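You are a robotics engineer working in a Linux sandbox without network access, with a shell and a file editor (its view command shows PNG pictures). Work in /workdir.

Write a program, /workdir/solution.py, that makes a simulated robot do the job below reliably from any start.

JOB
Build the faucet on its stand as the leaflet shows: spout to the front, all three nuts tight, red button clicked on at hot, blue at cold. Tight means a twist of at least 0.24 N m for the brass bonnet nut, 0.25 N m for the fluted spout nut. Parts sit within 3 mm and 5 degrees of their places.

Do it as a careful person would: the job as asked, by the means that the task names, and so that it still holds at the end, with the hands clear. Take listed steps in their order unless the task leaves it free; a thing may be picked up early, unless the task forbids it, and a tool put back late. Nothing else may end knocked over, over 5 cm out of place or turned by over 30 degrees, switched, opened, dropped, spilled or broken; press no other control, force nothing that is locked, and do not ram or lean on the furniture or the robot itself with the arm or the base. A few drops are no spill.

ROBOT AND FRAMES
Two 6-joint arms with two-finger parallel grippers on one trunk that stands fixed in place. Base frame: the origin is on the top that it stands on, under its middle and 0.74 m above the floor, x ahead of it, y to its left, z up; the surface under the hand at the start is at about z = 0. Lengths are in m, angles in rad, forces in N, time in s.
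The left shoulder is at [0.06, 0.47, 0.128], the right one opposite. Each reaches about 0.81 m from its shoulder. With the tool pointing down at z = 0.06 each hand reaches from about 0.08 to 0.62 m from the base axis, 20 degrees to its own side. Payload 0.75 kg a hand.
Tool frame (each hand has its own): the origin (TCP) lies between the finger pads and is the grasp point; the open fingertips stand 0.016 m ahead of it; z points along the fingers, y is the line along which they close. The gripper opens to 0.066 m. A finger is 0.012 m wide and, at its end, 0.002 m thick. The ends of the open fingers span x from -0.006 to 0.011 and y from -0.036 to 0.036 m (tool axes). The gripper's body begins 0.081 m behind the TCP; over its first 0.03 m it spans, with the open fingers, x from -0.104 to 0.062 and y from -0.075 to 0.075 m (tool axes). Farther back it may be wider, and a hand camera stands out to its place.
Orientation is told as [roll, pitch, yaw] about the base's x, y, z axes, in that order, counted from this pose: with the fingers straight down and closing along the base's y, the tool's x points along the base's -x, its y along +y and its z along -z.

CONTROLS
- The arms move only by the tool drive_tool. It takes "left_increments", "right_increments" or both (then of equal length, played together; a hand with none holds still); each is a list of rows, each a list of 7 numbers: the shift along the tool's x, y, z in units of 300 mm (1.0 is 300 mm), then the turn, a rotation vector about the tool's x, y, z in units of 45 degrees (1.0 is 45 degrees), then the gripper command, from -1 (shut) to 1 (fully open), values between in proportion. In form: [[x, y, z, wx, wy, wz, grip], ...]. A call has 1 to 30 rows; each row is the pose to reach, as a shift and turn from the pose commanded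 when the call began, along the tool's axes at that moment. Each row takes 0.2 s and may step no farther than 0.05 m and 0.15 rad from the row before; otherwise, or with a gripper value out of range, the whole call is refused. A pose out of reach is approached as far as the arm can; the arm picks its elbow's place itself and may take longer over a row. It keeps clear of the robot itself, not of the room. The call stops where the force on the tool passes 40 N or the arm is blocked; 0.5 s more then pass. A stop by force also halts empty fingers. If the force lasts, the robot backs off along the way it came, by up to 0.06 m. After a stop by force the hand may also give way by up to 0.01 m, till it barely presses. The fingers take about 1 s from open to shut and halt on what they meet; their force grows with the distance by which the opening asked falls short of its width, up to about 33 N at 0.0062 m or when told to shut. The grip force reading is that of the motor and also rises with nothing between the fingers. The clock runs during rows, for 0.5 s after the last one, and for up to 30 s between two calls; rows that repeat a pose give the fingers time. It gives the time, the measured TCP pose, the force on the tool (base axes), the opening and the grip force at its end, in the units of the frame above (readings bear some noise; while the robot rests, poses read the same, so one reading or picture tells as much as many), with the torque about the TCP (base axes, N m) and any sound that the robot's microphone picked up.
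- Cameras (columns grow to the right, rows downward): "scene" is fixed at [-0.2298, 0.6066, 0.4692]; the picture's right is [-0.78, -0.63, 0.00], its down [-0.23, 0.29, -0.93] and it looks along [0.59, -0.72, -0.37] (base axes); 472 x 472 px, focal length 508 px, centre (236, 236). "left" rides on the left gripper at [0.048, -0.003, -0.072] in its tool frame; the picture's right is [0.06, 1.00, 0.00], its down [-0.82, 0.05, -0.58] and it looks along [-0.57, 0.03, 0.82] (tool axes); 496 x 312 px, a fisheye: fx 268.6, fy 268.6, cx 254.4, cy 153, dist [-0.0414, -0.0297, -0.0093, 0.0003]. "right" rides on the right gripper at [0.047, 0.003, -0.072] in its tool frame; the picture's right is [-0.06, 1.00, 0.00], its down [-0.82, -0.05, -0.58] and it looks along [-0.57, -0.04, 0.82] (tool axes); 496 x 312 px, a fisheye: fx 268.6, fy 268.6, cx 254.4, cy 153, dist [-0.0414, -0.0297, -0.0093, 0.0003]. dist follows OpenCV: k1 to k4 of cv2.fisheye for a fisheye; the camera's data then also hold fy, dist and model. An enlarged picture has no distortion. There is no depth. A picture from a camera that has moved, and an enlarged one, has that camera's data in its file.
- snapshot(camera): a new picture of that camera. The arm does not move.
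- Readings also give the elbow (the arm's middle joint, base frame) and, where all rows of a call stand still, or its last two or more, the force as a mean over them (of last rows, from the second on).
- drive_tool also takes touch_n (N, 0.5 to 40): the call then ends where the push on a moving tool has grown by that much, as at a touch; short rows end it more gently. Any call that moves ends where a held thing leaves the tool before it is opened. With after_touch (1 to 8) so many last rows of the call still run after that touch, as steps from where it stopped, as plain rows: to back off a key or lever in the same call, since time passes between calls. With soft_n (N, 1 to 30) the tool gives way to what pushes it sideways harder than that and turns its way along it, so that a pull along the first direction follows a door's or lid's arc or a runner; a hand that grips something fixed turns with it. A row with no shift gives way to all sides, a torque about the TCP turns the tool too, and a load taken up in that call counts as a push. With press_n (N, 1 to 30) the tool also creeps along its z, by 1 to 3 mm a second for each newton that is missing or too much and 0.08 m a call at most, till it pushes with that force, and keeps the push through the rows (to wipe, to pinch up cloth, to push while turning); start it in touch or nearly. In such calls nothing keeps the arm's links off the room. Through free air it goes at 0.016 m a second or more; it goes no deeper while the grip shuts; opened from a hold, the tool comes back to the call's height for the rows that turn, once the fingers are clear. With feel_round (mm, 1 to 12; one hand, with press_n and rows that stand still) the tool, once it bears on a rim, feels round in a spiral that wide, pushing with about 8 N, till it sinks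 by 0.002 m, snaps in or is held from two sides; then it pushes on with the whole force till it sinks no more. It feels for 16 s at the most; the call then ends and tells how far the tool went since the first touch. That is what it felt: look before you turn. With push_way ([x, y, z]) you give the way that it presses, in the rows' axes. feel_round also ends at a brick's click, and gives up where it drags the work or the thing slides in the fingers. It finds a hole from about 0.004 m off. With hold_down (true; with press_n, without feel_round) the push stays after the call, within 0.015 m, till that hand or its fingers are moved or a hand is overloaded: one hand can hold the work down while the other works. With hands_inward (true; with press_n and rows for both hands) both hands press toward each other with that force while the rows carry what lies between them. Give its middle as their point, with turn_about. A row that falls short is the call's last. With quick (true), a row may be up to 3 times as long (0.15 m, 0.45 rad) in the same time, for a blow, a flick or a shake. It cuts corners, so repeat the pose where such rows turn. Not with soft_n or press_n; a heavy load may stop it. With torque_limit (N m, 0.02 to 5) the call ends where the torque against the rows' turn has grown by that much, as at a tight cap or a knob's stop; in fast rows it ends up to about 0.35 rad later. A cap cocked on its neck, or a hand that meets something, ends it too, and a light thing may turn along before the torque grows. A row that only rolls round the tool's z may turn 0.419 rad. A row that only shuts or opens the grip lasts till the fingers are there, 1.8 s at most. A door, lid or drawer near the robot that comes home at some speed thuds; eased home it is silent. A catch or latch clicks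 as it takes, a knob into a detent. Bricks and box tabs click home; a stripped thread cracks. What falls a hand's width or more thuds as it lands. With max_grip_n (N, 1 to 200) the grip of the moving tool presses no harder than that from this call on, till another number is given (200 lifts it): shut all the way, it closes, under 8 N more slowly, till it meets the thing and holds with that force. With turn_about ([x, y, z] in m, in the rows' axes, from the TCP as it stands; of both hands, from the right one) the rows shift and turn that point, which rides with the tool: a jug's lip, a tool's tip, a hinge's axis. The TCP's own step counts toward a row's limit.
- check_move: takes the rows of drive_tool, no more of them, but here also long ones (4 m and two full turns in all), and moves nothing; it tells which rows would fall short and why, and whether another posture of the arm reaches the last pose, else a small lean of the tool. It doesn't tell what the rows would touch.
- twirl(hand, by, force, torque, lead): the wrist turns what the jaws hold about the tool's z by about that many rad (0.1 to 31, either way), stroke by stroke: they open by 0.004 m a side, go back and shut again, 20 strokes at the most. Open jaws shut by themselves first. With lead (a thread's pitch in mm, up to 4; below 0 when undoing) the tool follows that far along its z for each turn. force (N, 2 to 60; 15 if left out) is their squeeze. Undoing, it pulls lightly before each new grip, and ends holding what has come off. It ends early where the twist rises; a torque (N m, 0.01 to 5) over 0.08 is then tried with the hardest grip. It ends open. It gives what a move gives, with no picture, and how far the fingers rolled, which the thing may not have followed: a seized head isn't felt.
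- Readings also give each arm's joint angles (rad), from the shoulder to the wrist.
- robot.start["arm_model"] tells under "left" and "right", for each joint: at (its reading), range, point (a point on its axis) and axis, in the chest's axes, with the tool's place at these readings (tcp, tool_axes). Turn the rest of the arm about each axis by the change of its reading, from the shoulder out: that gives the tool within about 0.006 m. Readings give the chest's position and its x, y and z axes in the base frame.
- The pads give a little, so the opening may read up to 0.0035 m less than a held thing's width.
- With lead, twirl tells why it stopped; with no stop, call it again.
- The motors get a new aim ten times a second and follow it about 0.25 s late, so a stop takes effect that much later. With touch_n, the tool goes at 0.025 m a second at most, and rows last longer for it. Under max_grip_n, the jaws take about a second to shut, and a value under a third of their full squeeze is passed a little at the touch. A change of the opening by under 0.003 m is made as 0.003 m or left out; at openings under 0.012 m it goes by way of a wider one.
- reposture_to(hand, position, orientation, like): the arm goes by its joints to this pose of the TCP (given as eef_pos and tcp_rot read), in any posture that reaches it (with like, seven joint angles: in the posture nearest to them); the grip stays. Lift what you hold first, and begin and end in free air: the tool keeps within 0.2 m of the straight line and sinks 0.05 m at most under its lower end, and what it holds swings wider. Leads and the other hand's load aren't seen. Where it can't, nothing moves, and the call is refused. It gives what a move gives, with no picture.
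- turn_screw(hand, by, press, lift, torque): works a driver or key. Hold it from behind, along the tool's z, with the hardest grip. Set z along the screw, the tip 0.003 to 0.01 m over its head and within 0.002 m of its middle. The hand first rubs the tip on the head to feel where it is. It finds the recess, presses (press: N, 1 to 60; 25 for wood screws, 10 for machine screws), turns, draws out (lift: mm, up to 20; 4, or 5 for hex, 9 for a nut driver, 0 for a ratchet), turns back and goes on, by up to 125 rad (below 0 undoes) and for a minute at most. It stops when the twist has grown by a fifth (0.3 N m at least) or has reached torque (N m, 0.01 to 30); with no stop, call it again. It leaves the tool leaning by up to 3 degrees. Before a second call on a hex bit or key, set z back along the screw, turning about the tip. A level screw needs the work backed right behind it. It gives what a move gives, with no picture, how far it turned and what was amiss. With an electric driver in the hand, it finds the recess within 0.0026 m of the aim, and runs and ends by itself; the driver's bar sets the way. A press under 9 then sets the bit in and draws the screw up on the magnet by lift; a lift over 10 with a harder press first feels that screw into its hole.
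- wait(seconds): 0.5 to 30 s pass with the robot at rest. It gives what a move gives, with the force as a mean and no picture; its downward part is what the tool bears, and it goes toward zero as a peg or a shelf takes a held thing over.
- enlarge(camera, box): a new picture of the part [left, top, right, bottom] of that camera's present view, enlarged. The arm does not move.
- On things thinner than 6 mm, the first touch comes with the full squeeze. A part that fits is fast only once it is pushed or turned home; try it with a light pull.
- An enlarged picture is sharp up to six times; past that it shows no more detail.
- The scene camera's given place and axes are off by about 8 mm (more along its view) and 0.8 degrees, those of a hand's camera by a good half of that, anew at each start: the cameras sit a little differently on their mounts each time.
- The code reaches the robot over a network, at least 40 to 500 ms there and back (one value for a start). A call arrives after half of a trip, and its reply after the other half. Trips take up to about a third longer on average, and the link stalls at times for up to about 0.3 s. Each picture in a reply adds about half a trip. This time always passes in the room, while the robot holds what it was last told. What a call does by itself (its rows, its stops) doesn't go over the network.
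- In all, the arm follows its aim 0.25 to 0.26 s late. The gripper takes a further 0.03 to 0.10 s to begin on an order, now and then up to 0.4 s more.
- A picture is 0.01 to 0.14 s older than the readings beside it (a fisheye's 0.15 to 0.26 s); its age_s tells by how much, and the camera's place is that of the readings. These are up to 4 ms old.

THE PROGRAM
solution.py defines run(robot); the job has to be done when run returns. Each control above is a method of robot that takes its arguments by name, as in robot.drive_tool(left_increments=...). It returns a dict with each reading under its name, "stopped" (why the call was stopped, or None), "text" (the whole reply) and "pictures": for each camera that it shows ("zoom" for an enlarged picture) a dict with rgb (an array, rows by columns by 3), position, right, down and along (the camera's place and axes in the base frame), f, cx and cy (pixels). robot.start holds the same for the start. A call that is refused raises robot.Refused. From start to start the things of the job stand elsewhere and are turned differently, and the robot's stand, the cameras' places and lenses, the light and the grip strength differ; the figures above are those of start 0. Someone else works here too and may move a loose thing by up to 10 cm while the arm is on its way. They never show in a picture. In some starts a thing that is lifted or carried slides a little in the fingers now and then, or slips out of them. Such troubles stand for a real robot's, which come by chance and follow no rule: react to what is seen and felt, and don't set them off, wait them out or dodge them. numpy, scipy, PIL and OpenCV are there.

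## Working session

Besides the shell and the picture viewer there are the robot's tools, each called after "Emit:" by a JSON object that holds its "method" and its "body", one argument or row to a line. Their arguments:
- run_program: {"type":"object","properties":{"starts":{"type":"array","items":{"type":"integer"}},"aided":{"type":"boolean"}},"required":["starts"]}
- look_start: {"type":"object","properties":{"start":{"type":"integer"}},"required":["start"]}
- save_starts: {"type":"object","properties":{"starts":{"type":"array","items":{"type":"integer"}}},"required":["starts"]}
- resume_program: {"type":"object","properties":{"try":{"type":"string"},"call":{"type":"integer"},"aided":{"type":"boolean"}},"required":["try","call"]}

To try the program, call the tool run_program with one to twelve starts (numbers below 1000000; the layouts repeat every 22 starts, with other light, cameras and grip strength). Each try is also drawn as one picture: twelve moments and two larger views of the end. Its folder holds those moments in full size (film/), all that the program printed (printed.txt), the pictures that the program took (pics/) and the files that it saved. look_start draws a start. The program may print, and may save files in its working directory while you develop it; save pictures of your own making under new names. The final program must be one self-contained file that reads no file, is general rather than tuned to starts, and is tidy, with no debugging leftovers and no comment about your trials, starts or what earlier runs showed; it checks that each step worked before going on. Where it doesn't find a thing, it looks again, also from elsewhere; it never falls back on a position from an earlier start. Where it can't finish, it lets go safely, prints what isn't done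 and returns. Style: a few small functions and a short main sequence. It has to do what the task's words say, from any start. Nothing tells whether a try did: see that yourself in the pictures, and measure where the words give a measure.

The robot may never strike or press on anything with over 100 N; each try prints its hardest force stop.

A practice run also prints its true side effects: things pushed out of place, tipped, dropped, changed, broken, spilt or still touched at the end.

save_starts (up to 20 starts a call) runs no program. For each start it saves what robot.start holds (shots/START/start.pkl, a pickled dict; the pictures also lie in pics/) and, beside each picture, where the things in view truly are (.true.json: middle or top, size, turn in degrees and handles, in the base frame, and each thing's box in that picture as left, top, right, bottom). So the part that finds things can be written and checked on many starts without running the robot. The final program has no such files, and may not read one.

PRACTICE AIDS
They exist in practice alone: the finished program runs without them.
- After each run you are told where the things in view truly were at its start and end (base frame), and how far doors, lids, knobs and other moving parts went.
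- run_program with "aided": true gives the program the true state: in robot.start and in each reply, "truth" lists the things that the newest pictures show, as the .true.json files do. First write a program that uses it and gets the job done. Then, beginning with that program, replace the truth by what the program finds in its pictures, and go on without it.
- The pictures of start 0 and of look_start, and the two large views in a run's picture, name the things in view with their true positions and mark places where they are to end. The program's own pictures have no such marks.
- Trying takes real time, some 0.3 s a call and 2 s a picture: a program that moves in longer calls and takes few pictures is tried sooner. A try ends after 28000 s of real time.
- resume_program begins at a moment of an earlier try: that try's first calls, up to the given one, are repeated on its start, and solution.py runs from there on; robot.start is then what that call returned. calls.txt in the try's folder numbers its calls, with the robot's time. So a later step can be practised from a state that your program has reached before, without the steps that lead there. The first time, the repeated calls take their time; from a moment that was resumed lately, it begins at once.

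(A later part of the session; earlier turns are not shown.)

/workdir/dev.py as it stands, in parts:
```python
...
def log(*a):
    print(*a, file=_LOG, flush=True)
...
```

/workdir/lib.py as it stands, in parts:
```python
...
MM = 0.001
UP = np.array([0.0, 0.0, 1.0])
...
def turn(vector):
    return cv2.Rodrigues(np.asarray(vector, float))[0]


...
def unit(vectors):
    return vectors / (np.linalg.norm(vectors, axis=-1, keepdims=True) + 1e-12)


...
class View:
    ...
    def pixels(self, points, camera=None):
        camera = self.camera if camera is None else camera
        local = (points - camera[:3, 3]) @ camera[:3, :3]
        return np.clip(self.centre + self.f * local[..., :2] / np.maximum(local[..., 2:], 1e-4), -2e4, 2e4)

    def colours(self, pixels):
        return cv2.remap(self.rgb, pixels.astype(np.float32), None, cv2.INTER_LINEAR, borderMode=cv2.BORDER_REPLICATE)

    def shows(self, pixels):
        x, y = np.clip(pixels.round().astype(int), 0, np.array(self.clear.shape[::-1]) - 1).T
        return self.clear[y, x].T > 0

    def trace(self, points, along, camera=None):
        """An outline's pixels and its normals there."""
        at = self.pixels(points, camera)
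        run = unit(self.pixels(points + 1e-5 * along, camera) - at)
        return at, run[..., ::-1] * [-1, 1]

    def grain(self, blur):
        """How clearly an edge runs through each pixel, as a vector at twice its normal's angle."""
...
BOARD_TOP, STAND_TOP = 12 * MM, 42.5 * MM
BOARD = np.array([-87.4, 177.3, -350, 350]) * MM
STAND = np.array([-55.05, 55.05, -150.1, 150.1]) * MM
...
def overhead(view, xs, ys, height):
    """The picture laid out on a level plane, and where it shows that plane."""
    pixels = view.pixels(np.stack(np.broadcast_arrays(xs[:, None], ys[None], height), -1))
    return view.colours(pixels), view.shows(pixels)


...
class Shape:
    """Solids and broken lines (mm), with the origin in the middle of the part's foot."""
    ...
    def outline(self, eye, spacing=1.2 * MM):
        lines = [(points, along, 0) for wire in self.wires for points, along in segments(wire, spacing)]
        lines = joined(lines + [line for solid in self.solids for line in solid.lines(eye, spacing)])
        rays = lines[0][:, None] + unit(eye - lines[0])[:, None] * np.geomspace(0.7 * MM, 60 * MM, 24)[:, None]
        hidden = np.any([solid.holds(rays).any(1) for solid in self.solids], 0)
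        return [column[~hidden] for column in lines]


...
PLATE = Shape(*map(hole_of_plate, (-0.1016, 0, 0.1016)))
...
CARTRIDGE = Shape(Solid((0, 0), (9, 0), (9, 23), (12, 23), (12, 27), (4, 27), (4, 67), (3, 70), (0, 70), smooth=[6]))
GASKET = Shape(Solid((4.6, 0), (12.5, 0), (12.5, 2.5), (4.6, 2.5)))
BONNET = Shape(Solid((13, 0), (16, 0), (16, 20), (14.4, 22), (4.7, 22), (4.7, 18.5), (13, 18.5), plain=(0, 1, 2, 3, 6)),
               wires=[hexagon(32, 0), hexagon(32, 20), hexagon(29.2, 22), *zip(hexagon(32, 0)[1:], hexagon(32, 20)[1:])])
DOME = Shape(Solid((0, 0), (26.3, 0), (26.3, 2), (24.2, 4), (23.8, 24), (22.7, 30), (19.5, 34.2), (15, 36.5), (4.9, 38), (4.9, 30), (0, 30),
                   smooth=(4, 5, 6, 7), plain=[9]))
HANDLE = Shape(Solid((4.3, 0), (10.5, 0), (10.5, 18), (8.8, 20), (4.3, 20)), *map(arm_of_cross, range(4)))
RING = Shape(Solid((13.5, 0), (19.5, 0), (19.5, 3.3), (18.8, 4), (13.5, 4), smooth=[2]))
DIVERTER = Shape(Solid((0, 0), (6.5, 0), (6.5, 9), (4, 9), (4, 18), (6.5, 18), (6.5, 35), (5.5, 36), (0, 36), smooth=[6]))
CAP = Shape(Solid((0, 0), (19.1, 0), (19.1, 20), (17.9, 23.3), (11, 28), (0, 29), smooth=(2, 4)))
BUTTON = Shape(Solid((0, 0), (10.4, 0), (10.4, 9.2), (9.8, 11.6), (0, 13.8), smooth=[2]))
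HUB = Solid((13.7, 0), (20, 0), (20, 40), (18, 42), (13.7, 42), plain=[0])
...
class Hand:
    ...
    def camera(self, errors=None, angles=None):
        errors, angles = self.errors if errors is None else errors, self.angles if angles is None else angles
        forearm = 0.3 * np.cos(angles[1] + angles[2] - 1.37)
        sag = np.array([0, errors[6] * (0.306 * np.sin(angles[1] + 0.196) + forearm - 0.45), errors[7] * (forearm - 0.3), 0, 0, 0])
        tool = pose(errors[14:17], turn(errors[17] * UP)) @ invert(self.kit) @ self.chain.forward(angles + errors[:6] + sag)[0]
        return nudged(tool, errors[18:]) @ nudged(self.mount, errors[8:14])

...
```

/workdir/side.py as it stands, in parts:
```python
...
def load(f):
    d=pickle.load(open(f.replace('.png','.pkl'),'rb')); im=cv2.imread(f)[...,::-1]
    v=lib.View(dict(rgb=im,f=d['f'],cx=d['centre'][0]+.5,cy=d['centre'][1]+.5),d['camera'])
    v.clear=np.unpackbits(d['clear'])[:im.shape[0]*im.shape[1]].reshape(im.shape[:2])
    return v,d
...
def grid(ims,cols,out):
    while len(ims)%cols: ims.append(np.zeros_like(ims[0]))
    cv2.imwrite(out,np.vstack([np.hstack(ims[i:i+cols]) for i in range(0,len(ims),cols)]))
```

View /workdir/v/a.png

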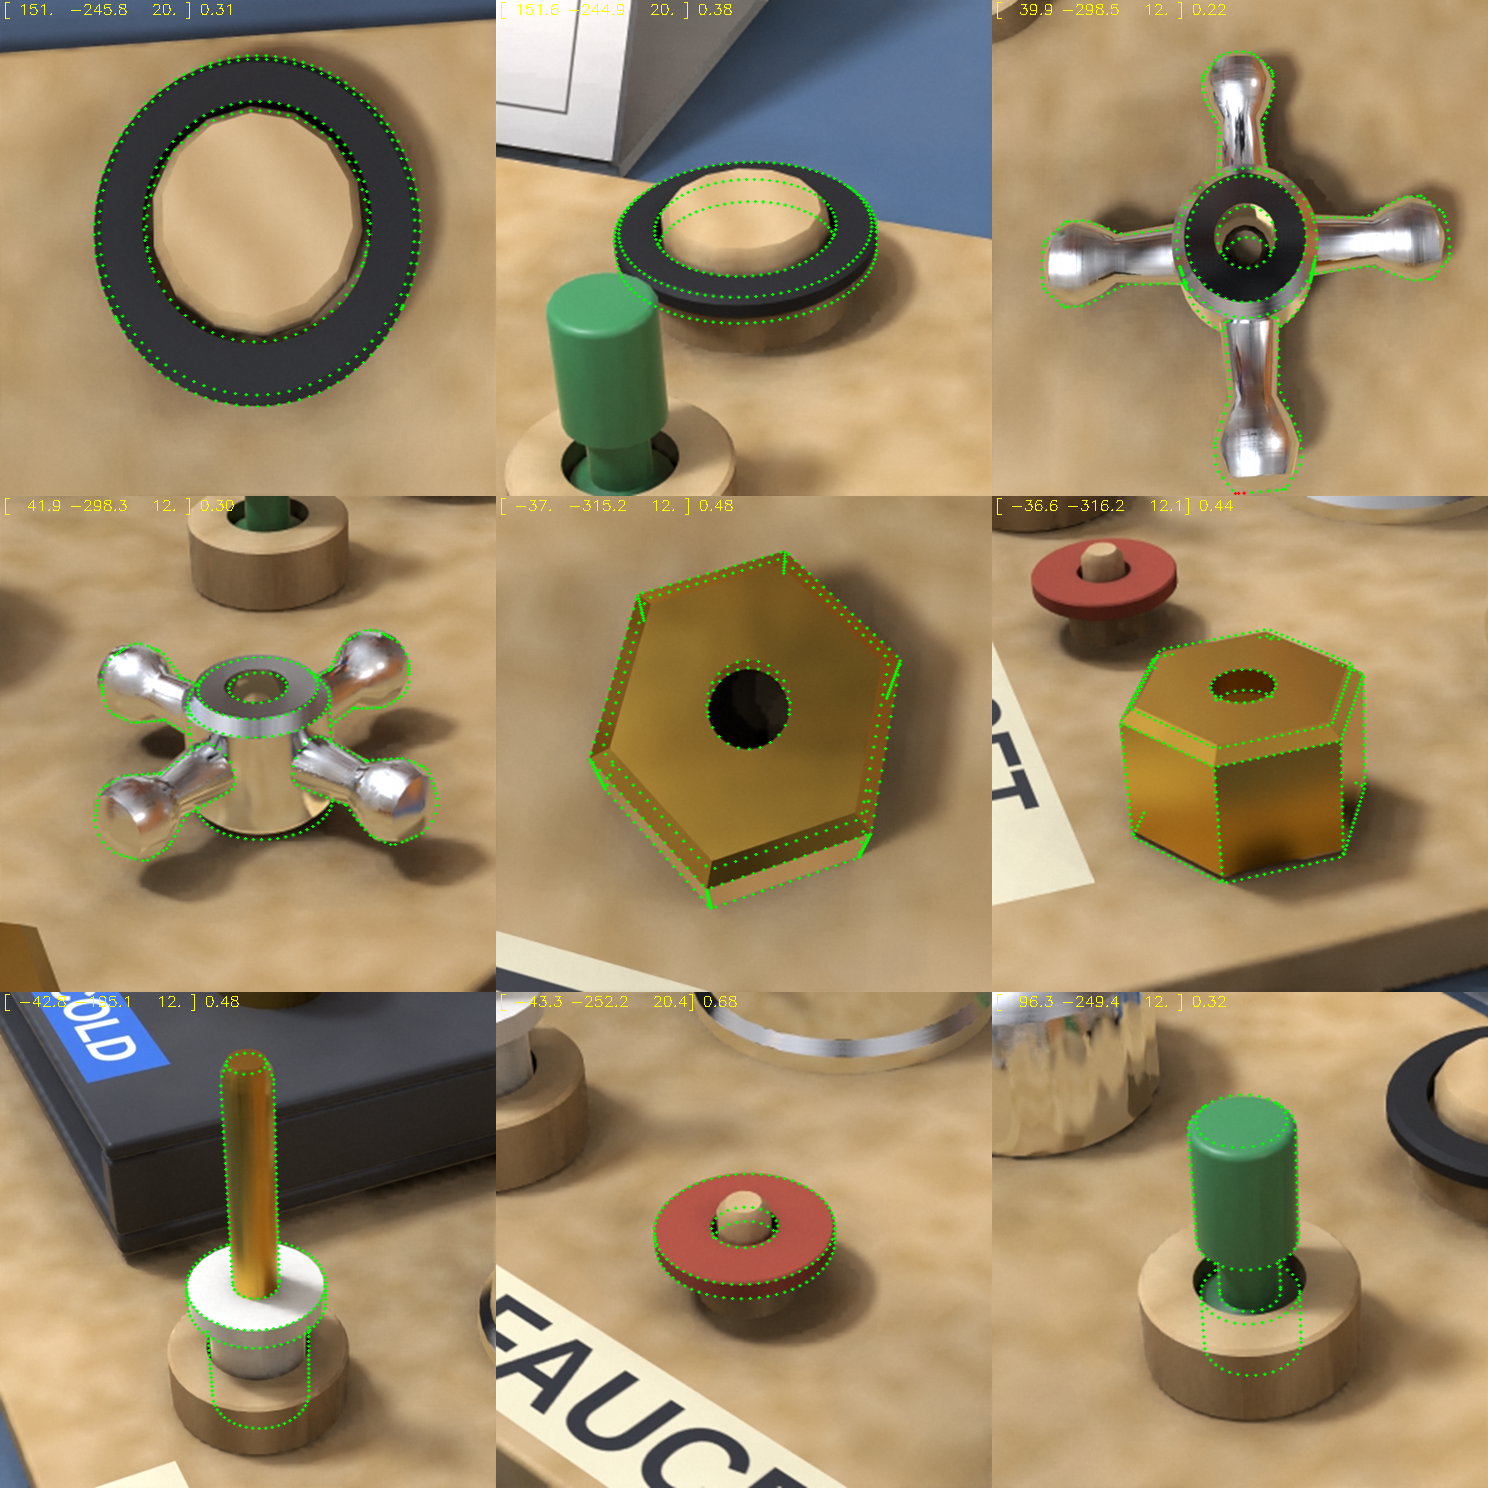

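```bash
cd /workdir; cat > fnd.py <<'E'
from side import *
from lib import *
import glob, time
from scipy.ndimage import maximum_filter
np.set_printoptions(precision=2,suppress=True,linewidth=200)
def support(xy):
    inside=lambda r:(r[0]<xy[...,0])&(xy[...,0]<r[1])&(r[2]<xy[...,1])&(xy[...,1]<r[3])
    return np.where(inside(STAND),STAND_TOP,inside(BOARD)*BOARD_TOP)
_c={}
def cached(shape,eye):
    key=(id(shape),*np.round(unit(eye)*6).astype(int))
    if key not in _c: _c[key]=[c.astype(np.float32) for c in shape.outline(unit(np.array(key[1:],float))*0.25,2.2*MM)[:2]]
    return _c[key]
def scan(views,shape,rot,cells,lift=0):
    tot=np.zeros((len(cells),2))
    feet=np.c_[cells,support(cells)+lift]
    _,tile=np.unique(np.floor(cells/0.07)@[1,1000],return_inverse=True)
    for t in range(tile.max()+1):
        idx=np.flatnonzero(tile==t); mid=feet[idx].mean(0)
        for v in views:
            ok=v.shows(v.pixels(feet[idx]+0.01*UP))
            if not ok.any() or np.linalg.norm(mid-v.eye)>0.42: continue
            pts,al=cached(shape,(v.eye-mid)@rot); pts,al=pts@rot.T,al@rot.T
            _,n=v.trace(pts+mid,al)
            R=v.camera[:3,:3]; a=((feet[idx[ok]]-v.eye)@R).astype(np.float32); b=(pts@R).astype(np.float32)
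            z=np.float32(v.f)/(a[:,2:]+b[:,2]); 
            blur=max(0.6,round(v.f*0.0012/np.linalg.norm(mid-v.eye)*2)/2)
            if ('g',blur) not in v.grains: v.grains['g',blur]=np.dstack([v.grain(blur),v.clear]).astype(np.float32)
            g=cv2.remap(v.grains['g',blur],(a[:,:1]+b[:,0])*z+np.float32(v.centre[0]),(a[:,1:2]+b[:,1])*z+np.float32(v.centre[1]),cv2.INTER_LINEAR)
            w=np.zeros((len(pts),3,2),np.float32); w[:,0,0]=n[:,0]**2-n[:,1]**2; w[:,1,0]=2*n.prod(1); w[:,2,1]=1
            tot[idx[ok]]+=g.reshape(len(g),-1)@w.reshape(-1,2)/len(pts)
    return tot[:,0]/(tot[:,1]+0.5),tot[:,1]
def truth(run):
    T=pickle.load(open(run+'/truth.pkl','rb')); K=np.array([0.389 if any('deck' in t['name'] and t['centre'][0]>0.46 for t in T) else 0.289,-0.08,0]); out={}
    for t in T: out[(t['name'],*np.round((np.array(t['centre'])-K)*1000).astype(int).tolist())]=t
    return out
if __name__=='__main__':
  for run in sys.argv[2:]:
    run=glob.glob('runs/'+run)[0]
    views=[load(f)[0] for f in sorted(glob.glob(run+'/k*_%s.png'%sys.argv[1]))]
    xs,ys=np.arange(-0.17,0.23,0.002),np.arange(-0.42,0.42,0.002)
    cells=np.stack(np.meshgrid(xs,ys,indexing='ij'),-1).reshape(-1,2); T=truth(run)
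    for name,shape,yaws,lifts in (('cartridge',CARTRIDGE,[0],[0]),('gasket',GASKET,[0],[0,.0084]),('bonnet',BONNET,[0,20,40],[0]),('dome',DOME,[0],[0]),('handle',HANDLE,range(0,90,10),[0]),('ring',RING,[0],[0,.008]),('diverter',DIVERTER,[0],[0]),('cap',CAP,[0],[0]),('button',BUTTON,[0],[0]),('swing',Shape(HUB),[0],[0]),('plate',PLATE,[0],[0])):
        t0=time.time()
        S=np.max([scan(views,shape,turn(np.radians(y)*UP),cells,l)[0] for y in yaws for l in lifts],0).reshape(len(xs),len(ys))
        pk=np.argwhere((S==maximum_filter(S,15))&(S>0.05)); pk=sorted(pk,key=lambda p:-S[tuple(p)])[:5]; out=[]
        for i,j in pk:
            p=np.array([xs[i],ys[j]])*1000; k=min(T,key=lambda k:np.hypot(*(p-k[1:3]))); d=np.hypot(*(p-k[1:3]))
            out.append('%.2f %s'%(S[i,j],('OK%.0f'%d if name in k[0] else k[0].split()[-1]) if d<20 else p.round().astype(int)))
        print('%-9s %.1fs'%(name,time.time()-t0),' | '.join(out))
E
python3 fnd.py wide 044_start13 044_start2
```

```text
cartridge 1.4s 0.47 OK1 | 0.46 OK1 | 0.22 ring | 0.22 [-2  0] | 0.20 ring
gasket    0.9s 0.59 ring | 0.58 ring | 0.56 [  96 -250] | 0.55 OK1 | 0.55 OK1
bonnet    2.8s 0.46 OK1 | 0.38 OK1 | 0.32 ring | 0.29 ring | 0.27 [  0 -98]
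dome      1.0s 0.52 OK1 | 0.45 OK1 | 0.34 [124 102] | 0.30 [ 112 -180] | 0.30 [ 122 -102]
handle    10.3s 0.32 OK2 | 0.30 OK0 | 0.14 diverter | 0.14 [ 90 222] | 0.13 [204  80]
ring      1.6s 0.67 OK1 | 0.64 OK1 | 0.50 [  98 -250] | 0.44 nut | 0.42 gasket
diverter  0.6s 0.25 handle | 0.23 [ 196 -188] | 0.22 [ 88 222] | 0.22 button | 0.20 gasket
cap       0.6s 0.46 nut | 0.46 nut | 0.43 ring | 0.42 ring | 0.36 [ 110 -180]
button    0.4s 0.69 [ 94 220] | 0.65 OK1 | 0.58 ring | 0.55 ring | 0.51 [  98 -248]
swing     1.0s 0.37 [150 172] | 0.36 dome | 0.36 dome | 0.23 nut | 0.22 [224 -18]
plate     0.7s 0.57 OK0 | 0.37 [120 102] | 0.35 ring | 0.34 [ 120 -102] | 0.30 [ 154 -140]
cartridge 1.1s 0.50 OK1 | 0.47 OK1 | 0.27 [0 0] | 0.21 ring | 0.20 ring
gasket    0.8s 0.60 OK1 | 0.58 OK1 | 0.58 ring | 0.57 ring | 0.52 [  94 -250]
bonnet    2.7s 0.50 OK1 | 0.49 OK1 | 0.34 ring | 0.31 ring | 0.30 [  0 -98]
dome      0.9s 0.54 OK1 | 0.53 OK2 | 0.35 ring | 0.34 [ 112 -178] | 0.34 [ 122 -102]
handle    8.6s 0.35 OK1 | 0.34 OK0 | 0.15 [218 172] | 0.13 [220  88] | 0.13 [102  84]
ring      1.5s 0.69 OK1 | 0.65 OK1 | 0.51 [  98 -250] | 0.47 nut | 0.47 gasket
diverter  0.5s 0.30 OK0 | 0.23 gasket | 0.23 [ -72 -272] | 0.23 button | 0.21 handle
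cap       0.5s 0.52 nut | 0.51 nut | 0.50 ring | 0.47 ring | 0.43 [ 110 -180]
button    0.4s 0.71 [ 92 200] | 0.67 OK1 | 0.55 ring | 0.50 [  98 -248] | 0.49 gasket
swing     1.1s 0.40 dome | 0.37 dome | 0.36 [152 172] | 0.26 nut | 0.26 nut
plate     0.6s 0.57 OK0 | 0.40 [120 102] | 0.37 [ 120 -102] | 0.35 ring | 0.30 [ 152 -140]/workdir/lib.py:276: RuntimeWarning: divide by zero encountered in scalar divide
  cosine = (r - nz * (eye[2] - z) / nr) / distance if nr > 0.05 else 1
```

```bash
cd /workdir; cat > t2.py <<'E'
from fnd import *
def ringpts(r,z): a=np.arange(8)*np.pi/4; return np.c_[r*np.cos(a),r*np.sin(a),z+0*a]*MM
for run in sorted(glob.glob('runs/044*')):
  for side in ('right','left'):
    views=[load(f)[0] for f in sorted(glob.glob(run+'/k*%s_wide.png'%side))]; sg=1 if side=='left' else -1
    P={'gasket':((-43,252*sg,20.4),8.5,2.5),'cart':((-43,-195,12),8,27),'nut':((-37,315*sg,12),10,22),'dome':((27,208*sg,12),12,37),'table':((-110,150*sg,0),10,0),'stand':((25,50*sg,42),10,0)}
    if sg<0: P.update(ring=((151,-245,20),16.5,4),peg=((151,-245,20),6,7),div=((95,-250,12),2,30),cap=((110,-180,12),9,28),rag=((100,-430,30),9,0))
    else: P.update(red=((93,265,12),4,13),blue=((93,200,12),4,13))
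    out=[];W=[]
    for v in views:
        rgb,sh=overhead(v,np.arange(*BOARD[:2],.008),np.arange(*BOARD[2:],.008),BOARD_TOP); c=rgb[sh]; c=c[c[:,0]>1.3*c[:,2]]; v.wood=np.median(c,0); W.append(v.wood)
    for n,(p,r,z) in P.items():
        C=[]
        for v in views:
            px=v.pixels(np.array(p)*MM+ringpts(r,z)); c=v.colours(px[None])[0][v.shows(px)]; C+=list(np.log((c+5)/(v.wood+5)))
        if not C: continue
        C=np.array(C); F=np.c_[C[:,0]-C[:,1],C[:,2]-C[:,1],C[:,1]]; out.append('%s %s±%s'%(n,(np.median(F,0)*100).round().astype(int),((np.percentile(F,80,0)-np.percentile(F,20,0))*50).round().astype(int)))
    print(run[9:],side,np.median(W,0),' '.join(' '.join(out).split()))
E
python3 t2.py
```

```text
start0 right [184.56 157.08 117.4 ] gasket [ 54 13 -55]±[1 1 2] cart [-15 27 42]±[ 8 14 25] nut [ 8 -58 -2]±[13 21 33] dome [-14 29 3]±[ 9 3 40] table [-36 50 -10]±[1 2 4] stand [-17 36 -56]±[1 2 4] ring [ -11 27 -112]±[4 6 9] peg [ 1 1 16]±[1 3 8] div [-76 -9 0]±[ 4 3 12] cap [-14 28 12]±[ 7 3 44] rag [ 27 -27 -40]±[ 2 4 21]
start0 left [188.66 152.34 110.5 ] gasket [ 51 11 -41]±[2 1 6] cart [-12 22 36]±[ 7 4 18] nut [ 7 -39 -5]±[ 7 31 31] dome [-14 29 2]±[12 8 44] table [-38 50 -3]±[2 2 9] stand [-16 33 -46]±[2 2 9] red [104 33 -86]±[10 2 15] blue [-61 89 -32]±[ 5 3 13]
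start13 right [166.04 134.73  90.58] gasket [ 54 7 -47]±[2 2 3] cart [-16 27 46]±[ 8 11 18] nut [ 6 -59 18]±[12 23 31] dome [-13 29 -2]±[11 6 45] table [-36 48 -6]±[1 2 5] stand [-16 33 -59]±[1 1 3] ring [ -7 19 -106]±[ 4 8 12] peg [ 0 -2 22]±[1 2 3] div [ 0 -1 1]±[ 2 5 32] cap [-12 28 9]±[ 7 3 35] rag [ 29 -33 -51]±[ 3 5 27]
start13 left [167.3  130.57  91.1 ] gasket [ 52 11 -49]±[2 3 4] cart [-13 23 41]±[ 5 5 14] nut [ 0 -6 4]±[ 4 27 21] dome [-14 29 0]±[ 9 5 38] table [-37 51 -9]±[2 3 8] stand [-15 31 -30]±[ 2 2 22] red [108 32 -91]±[12 3 15] blue [ 0 -3 1]±[ 1 3 10]
start2 right [216.01 181.02 136.41] gasket [ 53 11 -53]±[1 1 2] cart [-17 26 30]±[ 7 13 22] nut [ 8 -56 7]±[13 30 22] dome [-14 27 4]±[ 9 4 38] table [-35 48 -8]±[1 2 4] stand [-17 35 -58]±[0 2 3] ring [ -11 27 -113]±[ 4 6 10] peg [-2 1 15]±[4 2 8] div [-1 1 -1]±[ 4 3 18] cap [-14 27 11]±[ 7 3 38] rag [ 26 -30 -42]±[ 4 6 23]
start2 left [182.78 152.45 116.46] gasket [ 51 11 -45]±[2 2 8] cart [-11 20 28]±[ 4 5 11] nut [ 8 -50 -15]±[10 32 31] dome [-13 26 0]±[10 3 43] table [-38 49 -6]±[2 1 9] stand [-17 33 -46]±[ 1 2 10] red [102 32 -87]±[12 2 15] blue [-65 87 -32]±[ 7 5 11]
start7 right [189.   150.87  98.86] gasket [ 56 7 -49]±[2 2 4] cart [2 0 3]±[ 4 6 40] nut [ 8 -62 8]±[13 26 33] dome [-2 9 2]±[ 9 16 21] table [-32 46 -3]±[2 2 4] stand [-15 32 -55]±[2 1 5] ring [ -5 19 -109]±[ 6 13 8] peg [ 0 -1 21]±[2 3 4] div [ 1 -3 5]±[ 3 6 16] cap [-11 26 12]±[10 5 38] rag [ 30 -34 -42]±[ 3 9 27]
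start7 left [182.52 145.43 101.6 ] gasket [ 51 10 -41]±[2 2 5] cart [ 30 0 -42]±[21 7 42] nut [-1 -1 10]±[ 2 8 14] dome [-13 29 5]±[ 8 6 36] table [-37 50 -3]±[ 2 2 10] stand [-16 32 -36]±[ 2 2 12] red [106 31 -88]±[14 3 16] blue [ 0 -2 -8]±[ 1 3 11]
```

```bash
cd /workdir; cat > t2.py <<'E'
from fnd import *
def tones(v):
    rgb,sh=overhead(v,np.arange(*BOARD[:2],.008),np.arange(*BOARD[2:],.008),BOARD_TOP); c=rgb[sh]; wood=np.median(c[c[:,0]>1.3*c[:,2]],0)
    return (np.log((cv2.GaussianBlur(v.rgb,None,0.7)+5)/(wood+5))@np.array([[1,0,0],[-1,-1,1],[0,1,0]])*100).astype(np.float32)
ims=[]
for run in sorted(glob.glob('runs/044*')):
    views=[load(f)[0] for f in sorted(glob.glob(run+'/k*_wide.png'))]
    xs,ys=np.arange(-0.25,0.35,0.01),np.arange(-0.55,0.55,0.01); zs=np.arange(0.02,0.2,0.01)
    G=np.stack(np.meshgrid(xs,ys,zs,indexing='ij'),-1).reshape(len(xs),-1,3)
    seen=np.zeros(G.shape[:2]); free=seen.copy()
    for v in views:
        t=tones(v); bg=(cv2.inRange(t,(-52,38,-60),(-26,65,25))|cv2.inRange(t,(-9,-12,-50),(10,12,30)))>0
        bg=cv2.erode(bg.astype(np.uint8),np.ones((3,3),np.uint8))
        px=v.pixels(G); s=v.shows(px); seen+=s; x,y=np.clip(px.round().astype(int),0,495).transpose(2,0,1); free+=s*bg[y,x]
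    occ=((seen>=2)&(free==0)).reshape(len(xs),len(ys),-1); H=np.cumprod(occ,2).sum(2); H=np.where(H>0,H*10+10,0)
    im=cv2.applyColorMap(np.clip(H*1.3,0,255).astype(np.uint8),cv2.COLORMAP_JET); im[H==0]=60; im[(seen.reshape(occ.shape)[...,0]<2)]=0
    im=cv2.resize(im,None,fx=6,fy=6,interpolation=cv2.INTER_NEAREST)
    for r in (BOARD,STAND): cv2.rectangle(im,(int((r[2]+.555)*600),int((r[0]+.255)*600)),(int((r[3]+.555)*600),int((r[1]+.255)*600)),(255,255,255))
    ims.append(im[::-1,::-1]); print(run,H[42:,55],H[35,:20])
grid(ims,2,'v/a.png')
E
python3 t2.py
```

```text
runs/044_start0 [190 190 190 190 190 190 190 190 190 190 190 190 190 190 180 180  50 180] [ 60  60  60  60  70  90 120 140 140 150 160 170 160 160 140 110  50   0   0  30]
runs/044_start13 [  0 190 190 190 190 190 190 190 190 190 190 190 190 190  60 180 180 180] [ 60  70  70  70  70  90 110 140 140 150 160 190 160 170 150 130  90  30   0  30]
runs/044_start2 [  0 190 190 190 190 190 190 190 190 190 190 170 150 180 180 160 160 160] [ 60  60  60  60  70  90 120 140 140 150 160 190 160 160 150 120  80  20   0  40]
runs/044_start7 [130 190 190 190 190 190 190 190 190 190 190 190 190 160 150 150 150 160] [ 60  60  60  60  70  90 110 140 140 150 160 190 160 160 150 120  60   0   0   0]
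```

View /workdir/v/a.png

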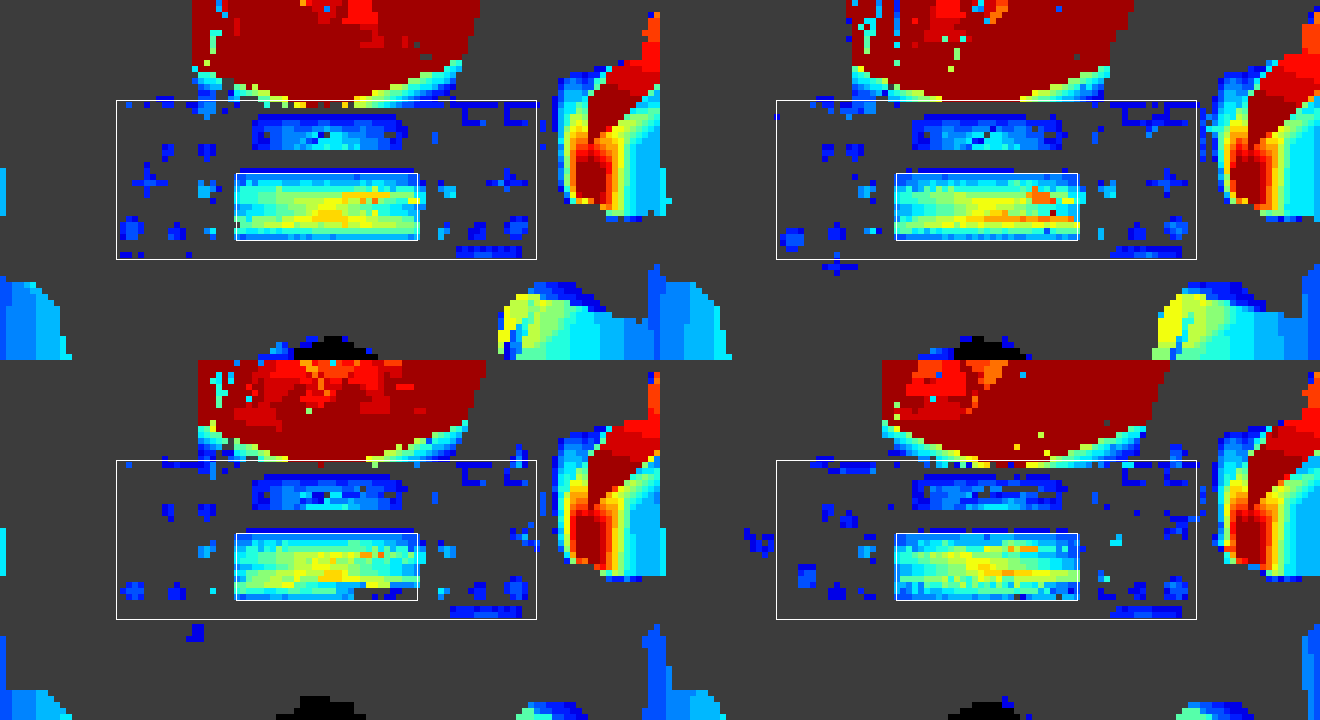

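```bash
cd /workdir; cat > t3.py <<'E'
from fnd import *
ims=[]
for run in sorted(glob.glob('runs/044*')):
    views=[load(f)[0] for f in sorted(glob.glob(run+'/k*_wide.png'))]
    for v in views: g=v.rgb.mean(2); v.h=(cv2.GaussianBlur(g,None,1.2)-cv2.GaussianBlur(g,None,5)).astype(np.float32)
    def G(x0,lean,yaw,ys,ss): return np.stack(np.broadcast_arrays(x0+np.sin(lean)*ss[:,None]+yaw*ys,ys[None],np.cos(lean)*ss[:,None]),-1)
    def sc(x0,lean,yaw):
        g=G(x0,lean,yaw,np.arange(-.14,.14,.003),np.arange(0.02,.16,.003)); S=0;Q=0
        for v in views:
            px=v.pixels(g); a=cv2.remap(v.h,px.astype(np.float32),None,1)*v.shows(px); a=np.clip(a,-10,10); S=S+a; Q=Q+a*a
        return (S*S).sum()/Q.sum()
    b=max((sc(x,l,0),x,l,0) for x in np.arange(.17,.23,.003) for l in np.arange(.1,.9,.04))
    b=max((sc(x,l,y),x,l,y) for x in b[1]+np.arange(-.003,.004,.001) for l in b[2]+np.arange(-.04,.05,.01) for y in (-.02,0,.02)); print(run,np.array(b)*[1,1000,57.3,57.3])
    g=G(*b[1:],np.arange(.3,-.3,-.001),np.arange(.36,0,-.001)); C=[]
    for v in views:
        px=v.pixels(g); c=v.colours(px); c[~v.shows(px)|(((g-v.eye)@v.camera[:3,2])<0.02)]=np.nan; C.append(c)
    ims.append(np.nan_to_num(np.nanmedian(C,0)).astype(np.uint8)[...,::-1])
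grid(ims,2,'v/a.png')
E
python3 t3.py 2>/dev/null
```

```text
runs/044_start0 [  3.42 184.    30.94   0.  ]
runs/044_start13 [  4.26 183.    30.37   0.  ]
runs/044_start2 [  4.72 183.    30.37   0.  ]
runs/044_start7 [  4.47 189.    30.37   1.15]
```

View /workdir/v/a.png

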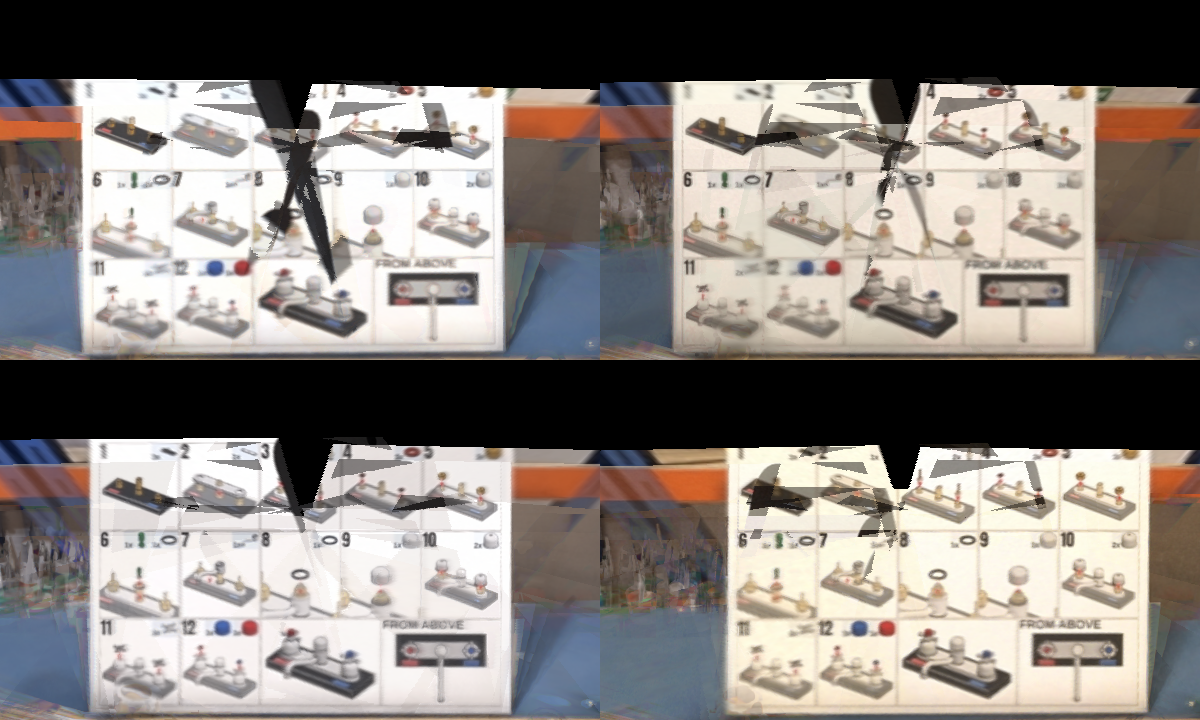

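```bash
cd /workdir; ls runs | tr '\n' ' '; for r in 022 023 024 038 039; do echo "=== $r"; f=$(ls -d runs/$r* | head -1); awk '/^def level/{p=1;getline;next} p' $f/solution.py | cut -c1-200 | head -48; done
```

```text
003_start0 004_start1 004_start8 005_start0 005_start17 005_start6 006_start19 006_start9 007_start19 008_start19 008_start9 009_start0 010_start0 010_start2 011_start0 011_start2 012_start0 013_start0 014_start0 015_start0 016_start0 017_start0 018_start0 019_start0 020_start0 021_start0 022_start0 023_start0 024_start1 024_start2 024_start4 025_start0 026_start0 027_start0 028_start0 029_start0 030_start0 031_start0 032_start0 033_start0 034_start0 035_start0 035_start2 036_start0 037_start0 038_start0 039_start0 040_start0 041_start0 042_start0 043_start0 044_start0 044_start13 044_start2 044_start7 045_start0 === 022

def bear(h, goals, press, **kw):
    """Goes through poses, pressing down."""
    orders, last = [], h.angles
    J = h.true_forward(last)[1]
    way = np.clip(2 * np.linalg.solve(J, [0, 0, -1, 0, 0, 0]), -1, 1)
    for goal in goals:
        a = h.angles_for(goal, last)
        if orders: way = np.clip((a - last) / 6e-4, -1, 1)
        orders.append(a + h.bias + way * h.play - press * J[2] / STIFFNESS); last = a
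    return h.send(orders, **kw)

def wiggle(h, grip, aim, radius, press=6):
    z = h.tool[2, 3] - 1 * MM
    goals = [pose([aim[0, 3] + r * np.cos(t), aim[1, 3] + r * np.sin(t), z], aim[:3, :3]) for t, r in zip(np.arange(24) * np.pi / 4, np.r_[np.linspace(0.3, 1, 8), np.ones(8), np.linspace(1, 0, 8)] * r
    for k in range(0, 24, 6):
        bear(h, goals[k:k + 6], press)
        p = h.tool @ grip
        log('  wiggle %.1f part' % (radius * 1000), p[:3, 3] * 1000, 'tilt', np.degrees(p[:2, 2]), 'F', h.force, 'w', h.width)

def insert(h, grip, aim, entry, z_to, most, step=3 * MM):
    for radius in (0, 1.2, 2.2, 3.2):
        if radius: wiggle(h, grip, aim, radius * MM)
        push(h, grip, aim, z_to, 0, step)
        if (h.tool @ grip)[2, 3] < entry - 1.5 * MM: break
    push(h, grip, aim, z_to, most, step)

def run(robot):
    robot, L, R, k = restore(robot, '021_start0/cp_spout_held.pkl')
    h = L; g = k['g']
    h.move(raised(h.tool, 0.06), pace=5 * MM, free=False)
    tilt = 0.178
    spot = lambda z: pose([-0.125, 0.0, z + 0.0195 * np.sin(tilt)], turn(np.pi / 2 * UP) @ turn([0, tilt, 0]))
    tgt = lambda z: spot(z) @ invert(g)
    h.move(raised(h.tool, 0.09), pose([-0.1, 0.25, 0.19], tgt(0)[:3, :3]), tgt(0.15), tgt(0.03), rest=2)
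    h.locate(); log('F', h.force, 'bias', h.bias * 1000)
    v = h.close_up(placed(h.tool @ g, UP * 0.025), 0.04); v.camera = h.seat
    g2, share, score = snap(v, SPOUT, g, lattice(4 * MM, 0.5 * MM, [1, 0, 0], [0, 1, 0], [0, 0, 1]), spread(2 * MM, 2 * MM, 2 * MM, 0.05, 0.05, 0.01))
    keep_fit(v, 'held', SPOUT, g2); log('held', mm(gap(g, g2)), share, true_near(robot, 'swing', np.zeros(3)))
    h.move(tgt(0.012), pace=6 * MM, rest=2)
    lower(h, g, tgt(0.012), -0.003, 3 * MM)
    let_go(h, 'spout', SPOUT, g, 36 * MM, 'swing')
    h.move(raised(h.tool, 0.1), pose([-0.05, 0.35, 0.27], pointing(-0.5)))
    checkpoint(robot, 'relay', L, R)
    h = R
    rot = spot(0)[:3, :3] @ pointing(0)
    grasp = lambda p: pose(placed(p, 0.006 * UP) - rot @ [0.002, 0, TIP], rot)
    h.move(raised(grasp(spot(0)), 0.2), raised(grasp(spot(0)), 0.05), rest=2)
=== 023

def bear(h, goals, press, **kw):
    """Goes through poses, pressing down."""
    orders, last = [], h.angles
    J = h.true_forward(last)[1]
    way = np.clip(2 * np.linalg.solve(J, [0, 0, -1, 0, 0, 0]), -1, 1)
    for goal in goals:
        a = h.angles_for(goal, last)
        if orders: way = np.clip((a - last) / 6e-4, -1, 1)
        orders.append(a + h.bias + way * h.play - press * J[2] / STIFFNESS); last = a
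    return h.send(orders, **kw)

def wiggle(h, grip, aim, radius, press=6):
    z = h.tool[2, 3] - 1 * MM
    goals = [pose([aim[0, 3] + r * np.cos(t), aim[1, 3] + r * np.sin(t), z], aim[:3, :3]) for t, r in zip(np.arange(24) * np.pi / 4, np.r_[np.linspace(0.3, 1, 8), np.ones(8), np.linspace(1, 0, 8)] * r
    for k in range(0, 24, 6):
        bear(h, goals[k:k + 6], press)
        p = h.tool @ grip
        log('  wiggle %.1f part' % (radius * 1000), p[:3, 3] * 1000, 'tilt', np.degrees(p[:2, 2]), 'F', h.force, 'w', h.width)

def insert(h, grip, aim, entry, z_to, most, step=3 * MM):
    for radius in (0, 1.2, 2.2, 3.2):
        if radius: wiggle(h, grip, aim, radius * MM)
        push(h, grip, aim, z_to, 0, step)
        if (h.tool @ grip)[2, 3] < entry - 1.5 * MM: break
    push(h, grip, aim, z_to, most, step)

def run(robot):
    robot, L, R, k = restore(robot, '022_start0/cp_relay.pkl')
    tilt = 0.19
    spot = lambda z: pose([-0.124, -0.002, z + 0.0195 * np.sin(tilt)], turn(np.pi / 2 * UP) @ turn([0, tilt, 0]))
    h = R
    rot = spot(0)[:3, :3] @ pointing(-np.pi / 2)
    grasp = lambda p: pose(placed(p, 0.0325 * UP) - rot @ [0.002, 0, TIP], rot)
    h.move(raised(grasp(spot(0)), 0.2), raised(grasp(spot(0)), 0.025), rest=2)
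    v = h.locate(); log('share', v.share); keep(v, 'wide')
    v = h.close_up(placed(spot(0), UP * 0.025), 0.04)
    p2, share, score = snap(v, SPOUT, spot(0), lattice(8 * MM, 0.5 * MM, [1, 0, 0], [0, 1, 0]), spread(4 * MM, 4 * MM, 0.02 * MM, 0.002, 0.002, 0.002))
    keep_fit(v, 'hub', SPOUT, p2); log('hub', mm(gap(spot(0), p2)), share)
    h.opening = 54 * MM
    h.move(raised(grasp(p2), 0.02)); h.move(grasp(p2), pace=8 * MM, rest=2); log('miss', mm(gap(h.tool, grasp(p2))), h.force)
    b = h.tool; h.jaws(0); h.send([h.order] * 3); log('shut', h.width, mm(gap(b, h.tool)))
    g = invert(h.tool) @ p2; log(g[:3, 3] * 1000)
    h.move(raised(h.tool, 0.06), pace=5 * MM, free=False); log('F', h.force, h.width)
    tgt = lambda z: pose([0, 0, z], turn(np.pi * UP)) @ invert(g)
    h.move(raised(h.tool, 0.1), raised(pose([-0.06, -0.02, 0], turn(2.4 * UP)) @ invert(g), 0.16), tgt(0.16), tgt(0.14), rest=2)
    v = h.locate(); log('share', v.share, 'q', h.angles, h.force, h.width); keep(v, 'wide')
    v = h.close_up(placed(h.tool @ g, UP * 0.025), 0.04); v.camera = h.seat
=== 024
=== 038

def run(robot):
    robot, L, R, k = restore(robot, '036_start0/cp_over.pkl')
    h = R; g, aim = k['g'], k['aim']
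    def see(tag, g):
        v = h.close_up(placed(h.tool @ g, 0.002 * UP), 0.022); keep_fit(v, tag, RING, h.tool @ g); log(tag, h.width, (h.tool @ g)[:3, 3] * 1000)
    a = nudged(aim, np.r_[3 * MM, 0, 0, 0, 0, 0])
    h.move(raised(a, -0.008), pace=4 * MM, press=0); h.move(raised(a, -0.012), pace=2 * MM)
    h.follow([h.angles_for(raised(a, -0.014)), h.angles_for(raised(a, -0.016))], 0, down(h)); see('on', g)
    z0 = (h.tool @ g)[2, 3]
    for j in range(24):
        r, t = (1 + j // 8 * 0.7) * MM, j * np.pi / 4
        h.follow([h.angles_for(pose([a[0, 3] + r * np.cos(t), a[1, 3] + r * np.sin(t), h.tool[2, 3] - 1 * MM], a[:3, :3]))], 3, down(h))
        log('%.1f %.1f' % (r * np.cos(t) * 1000, r * np.sin(t) * 1000), (h.tool @ g)[:3, 3] * 1000, h.force)
        if (h.tool @ g)[2, 3] < z0 - 1.2 * MM: break
    sink(h, g, h.tool, 0, 2 * MM)
    see('on', g)
    checkpoint(robot, 'on', L, R, g=g, aim=aim)
    h.jaws(16 * MM); h.send([h.order] * 2)
    see('off', g)
    h.move(raised(h.tool, 0.02), pace=5 * MM, press=0); h.opening = OPEN; h.move(raised(h.tool, 0.02))
    h.locate(); v = h.close_up(np.array([0, 0, 0.11]), 0.035); keep(v, 'after')
    log(true_near(robot, 'ring', np.array([0, 0, 0.11])), true_near(robot, 'swing', np.zeros(3)))
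    checkpoint(robot, 'ring2', L, R)
=== 039

def run(robot):
    robot, L, R, k = restore(robot, '038_start0/cp_ring2.pkl')
    h = R
    g = pick(h, 'cap', CAP, P(109, -180, 12), 38 * MM, 8 * MM, 0.8, x=0)
    aim = over(h, 'cap', CAP, g, (0.0004, 0.0002), 0.128, 1.57, high=0.18)
    checkpoint(robot, 'cap_over', L, R, g=g, aim=aim)
    insert(h, g, aim, 0.119, 4)
    checkpoint(robot, 'cap_on', L, R, g=g, aim=aim)
    def swing():
        h.close_up(np.array([-0.05, 0, 0.09]), 0.1); log('   ', true_near(robot, 'swing', np.zeros(3)), true_near(robot, 'fluted', np.zeros(3)))
    for j in range(16):
        back = h.angles[5] + 1.5 if j else 0
        if j: regrip(h, (0.0004, 0.0002), back, h.tool[2, 3], 50 * MM)
        if j > 5: checkpoint(robot, 'cap_s%d' % j, L, R, g=g)
        if not spin(h, (h.tool @ g)[:2, 3] if j == 0 else (0.0004, 0.0002), -(2.7 - h.angles[5]), 3, 4 if j < 6 else 10, 0.045): break
        if j > 5: swing()
    checkpoint(robot, 'cap_t', L, R, g=g)
    let_go(h, 'cap', CAP, g, 50 * MM, 'fluted'); swing()
    checkpoint(robot, 'cap', L, R)
```

```bash
cd /workdir; python3 - <<'E'
import pickle,glob,numpy as np
np.set_printoptions(precision=4,suppress=True,linewidth=200)
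for s in (0,1,2,5,13,22,27,44):
    st=pickle.load(open(f'shots/{s}/start.pkl','rb')); print(s,st['chest position'],st['chest axes'][0],st['left_eef_pos'],st['right_eef_pos'],st['left_tcp_rot'])
print(np.array(st['arm_model']['left']['point']),np.array(st['arm_model']['left']['axis']),np.array(st['arm_model']['right']['axis']))
E
./lg 023 170 | head -30
```

```text
0 [0.0003, 0.0001, 0.1281] [1.0, -0.0002, 0.0] [0.3494, 0.0599, 0.2462] [0.3066, -0.1778, 0.2881] [0.012, 0.009, -0.001]
1 [-0.0001, 0.0001, 0.1278] [1.0, -0.0002, 0.0] [0.2814, 0.0716, 0.2873] [0.3024, -0.1851, 0.2484] [0.012, 0.005, -0.002]
2 [-0.0002, -0.0001, 0.1279] [1.0, -0.0002, 0.0] [0.3425, 0.0922, 0.2477] [0.3201, -0.2698, 0.2729] [0.011, 0.007, 0.0]
5 [0.0, 0.0002, 0.1279] [1.0, -0.0002, 0.0] [0.3389, 0.1049, 0.2471] [0.3844, -0.3086, 0.249] [0.012, 0.009, -0.002]
13 [-0.0, 0.0001, 0.128] [1.0, -0.0002, 0.0] [0.3463, 0.0776, 0.2473] [0.3443, -0.2383, 0.2493] [0.011, 0.007, -0.002]
22 [0.0, 0.0001, 0.1281] [1.0, -0.0002, 0.0] [0.2886, 0.0337, 0.2466] [0.293, -0.1994, 0.2848] [0.012, 0.005, -0.002]
27 [-0.0002, -0.0001, 0.128] [1.0, -0.0002, 0.0] [0.3448, 0.0833, 0.2469] [0.3011, -0.1861, 0.2494] [0.014, 0.007, -0.002]
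44 [0.0002, -0.0001, 0.1281] [1.0, -0.0002, 0.0] [0.3508, 0.0549, 0.2462] [0.345, -0.2362, 0.2487] [0.012, 0.007, -0.002]
[[ 0.06    0.47   -0.048 ]
 [ 0.06    0.47    0.    ]
 [ 0.06    0.47    0.    ]
 [ 0.1955  0.2765  0.1943]
 [ 0.3     0.1272  0.2767]
 [ 0.3523  0.0525  0.3178]
 [ 0.3514  0.0538  0.2131]] [[ 0.      0.     -1.    ]
 [ 0.8192  0.5735  0.    ]
 [ 0.      0.      0.    ]
 [ 0.8192  0.5735  0.    ]
 [-0.5227  0.7465 -0.4117]
 [ 0.8192  0.5735  0.    ]
 [ 0.0085 -0.0122  0.9999]] [[ 0.      0.      1.    ]
 [-0.6345  0.773   0.    ]
 [ 0.      0.      0.    ]
 [-0.6345  0.773   0.    ]
 [ 0.7707  0.6326  0.0763]
 [-0.6344  0.773  -0.0004]
 [-0.0082 -0.0073 -0.9999]]
/workdir/runs/023_start0
share 0.7651006711409396
hub [0.45 -2.72 0.01 -0.12 -0.39 0.08] 0.494949494949495
miss [-0.14 0.04 0.29 0.19 0.01 -0.02] [-0.1 1.1 4.3]
shut 0.0396 [0.12 -0.62 -2.02 0.12 -0.11 0.11]
[2.14 0.21 46.1 ]
F [0. 0.6 -9.5] 0.0396
share 0.851581508515815 q [1.07 0.32 1.27 -0.03 1.52 -0.56] [3.7 8.3 2.6] 0.0396
held [-0.04 -0.61 2.57 0.41 -0.44 0. ] 0.6414565826330533 ('swing', array([-75., -4., 173.]), 'z', [0.135, 0.212], 'yaw', -89.0, 'tilt', 1)
 approach 4 [-2.09 1.72 1. 0.51 0.51 -0.32]
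CHECKPOINT spout_over 467
 aim z 130.3 part [2.7 -1.39 129.99] tilt [-0.62 0.33] F [0.8 4.2 1.9] w 0.0396 
 aim z 126.3 part [3.27 -0.5 127.84] tilt [-0.72 0.1 ] F [1.5 2.8 3.4] w 0.0396 
 aim z 122.3 part [3.07 -1.1 123.47] tilt [-0.61 0.22] F [1.8 4.8 8.6] w 0.0396 
 aim z 122.0 part [3.07 -1.1 123.47] tilt [-0.61 0.22] F [1. 0.1 5.4] w 0.0396 
 F 0 part [3.05 -0.7 123.44] tilt [-0.48 -0.01] F [4.6 6.5 10.7] w 0.0396 
 wiggle 1.2 part [0.18 -1.11 120.22] tilt [-0.04 0.26] F [5.3 10. 2.6] w 0.0396
 wiggle 1.2 part [0.15 -0.54 117.12] tilt [0.22 0.68] F [7.7 10.4 1. ] w 0.0396
 wiggle 1.2 part [0.25 -0.24 117.03] tilt [0.22 0.68] F [-6.3 -11.5 -6.2] w 0.0396
 wiggle 1.2 part [0.25 -0.87 117.07] tilt [0.33 0.85] F [-7.2 -12.5 -6.1] w 0.0396
 F 0 part [0.56 0.25 110.78] tilt [0.17 0.45] F [2.3 6.6 1.9] w 0.0396 
 F 0 part [0.44 0.04 105.25] tilt [0.17 0.34] F [1.9 5.6 1.8] w 0.0396 
 F 0 part [1.01 0.47 101.1 ] tilt [-0.06 0.16] F [1.6 3.8 1.3] w 0.0396 
 F 0 part [0.2 -0.24 96.6 ] tilt [0.06 0.17] F [1.7 4. 2.3] w 0.0396 
 F 0 part [1.12 0.45 94.65] tilt [-0.11 -0.07] F [1.3 2.9 2.3] w 0.0396 
 F 0 part [0.82 0.15 92.04] tilt [-0.11 -0.07] F [1.5 2.8 1.9] w 0.0396 
 F 0 part [1.21 0.4 91.34] tilt [-0.11 -0.12] F [0.7 2. 2.5] w 0.0396 
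 F 4 part [0.78 -0.64 84.81] tilt [0.04 0.29] F [1.9 1.2 1.9] w 0.0396 
 F 0 part [0.87 0.04 81.96] tilt [-0.06 0.06] F [0.9 2.8 1.9] w 0.0396 
 F 0 part [1.37 0.28 80.84] tilt [-0.18 -0.01] F [1.5 1.7 2. ] w 0.0396 
```

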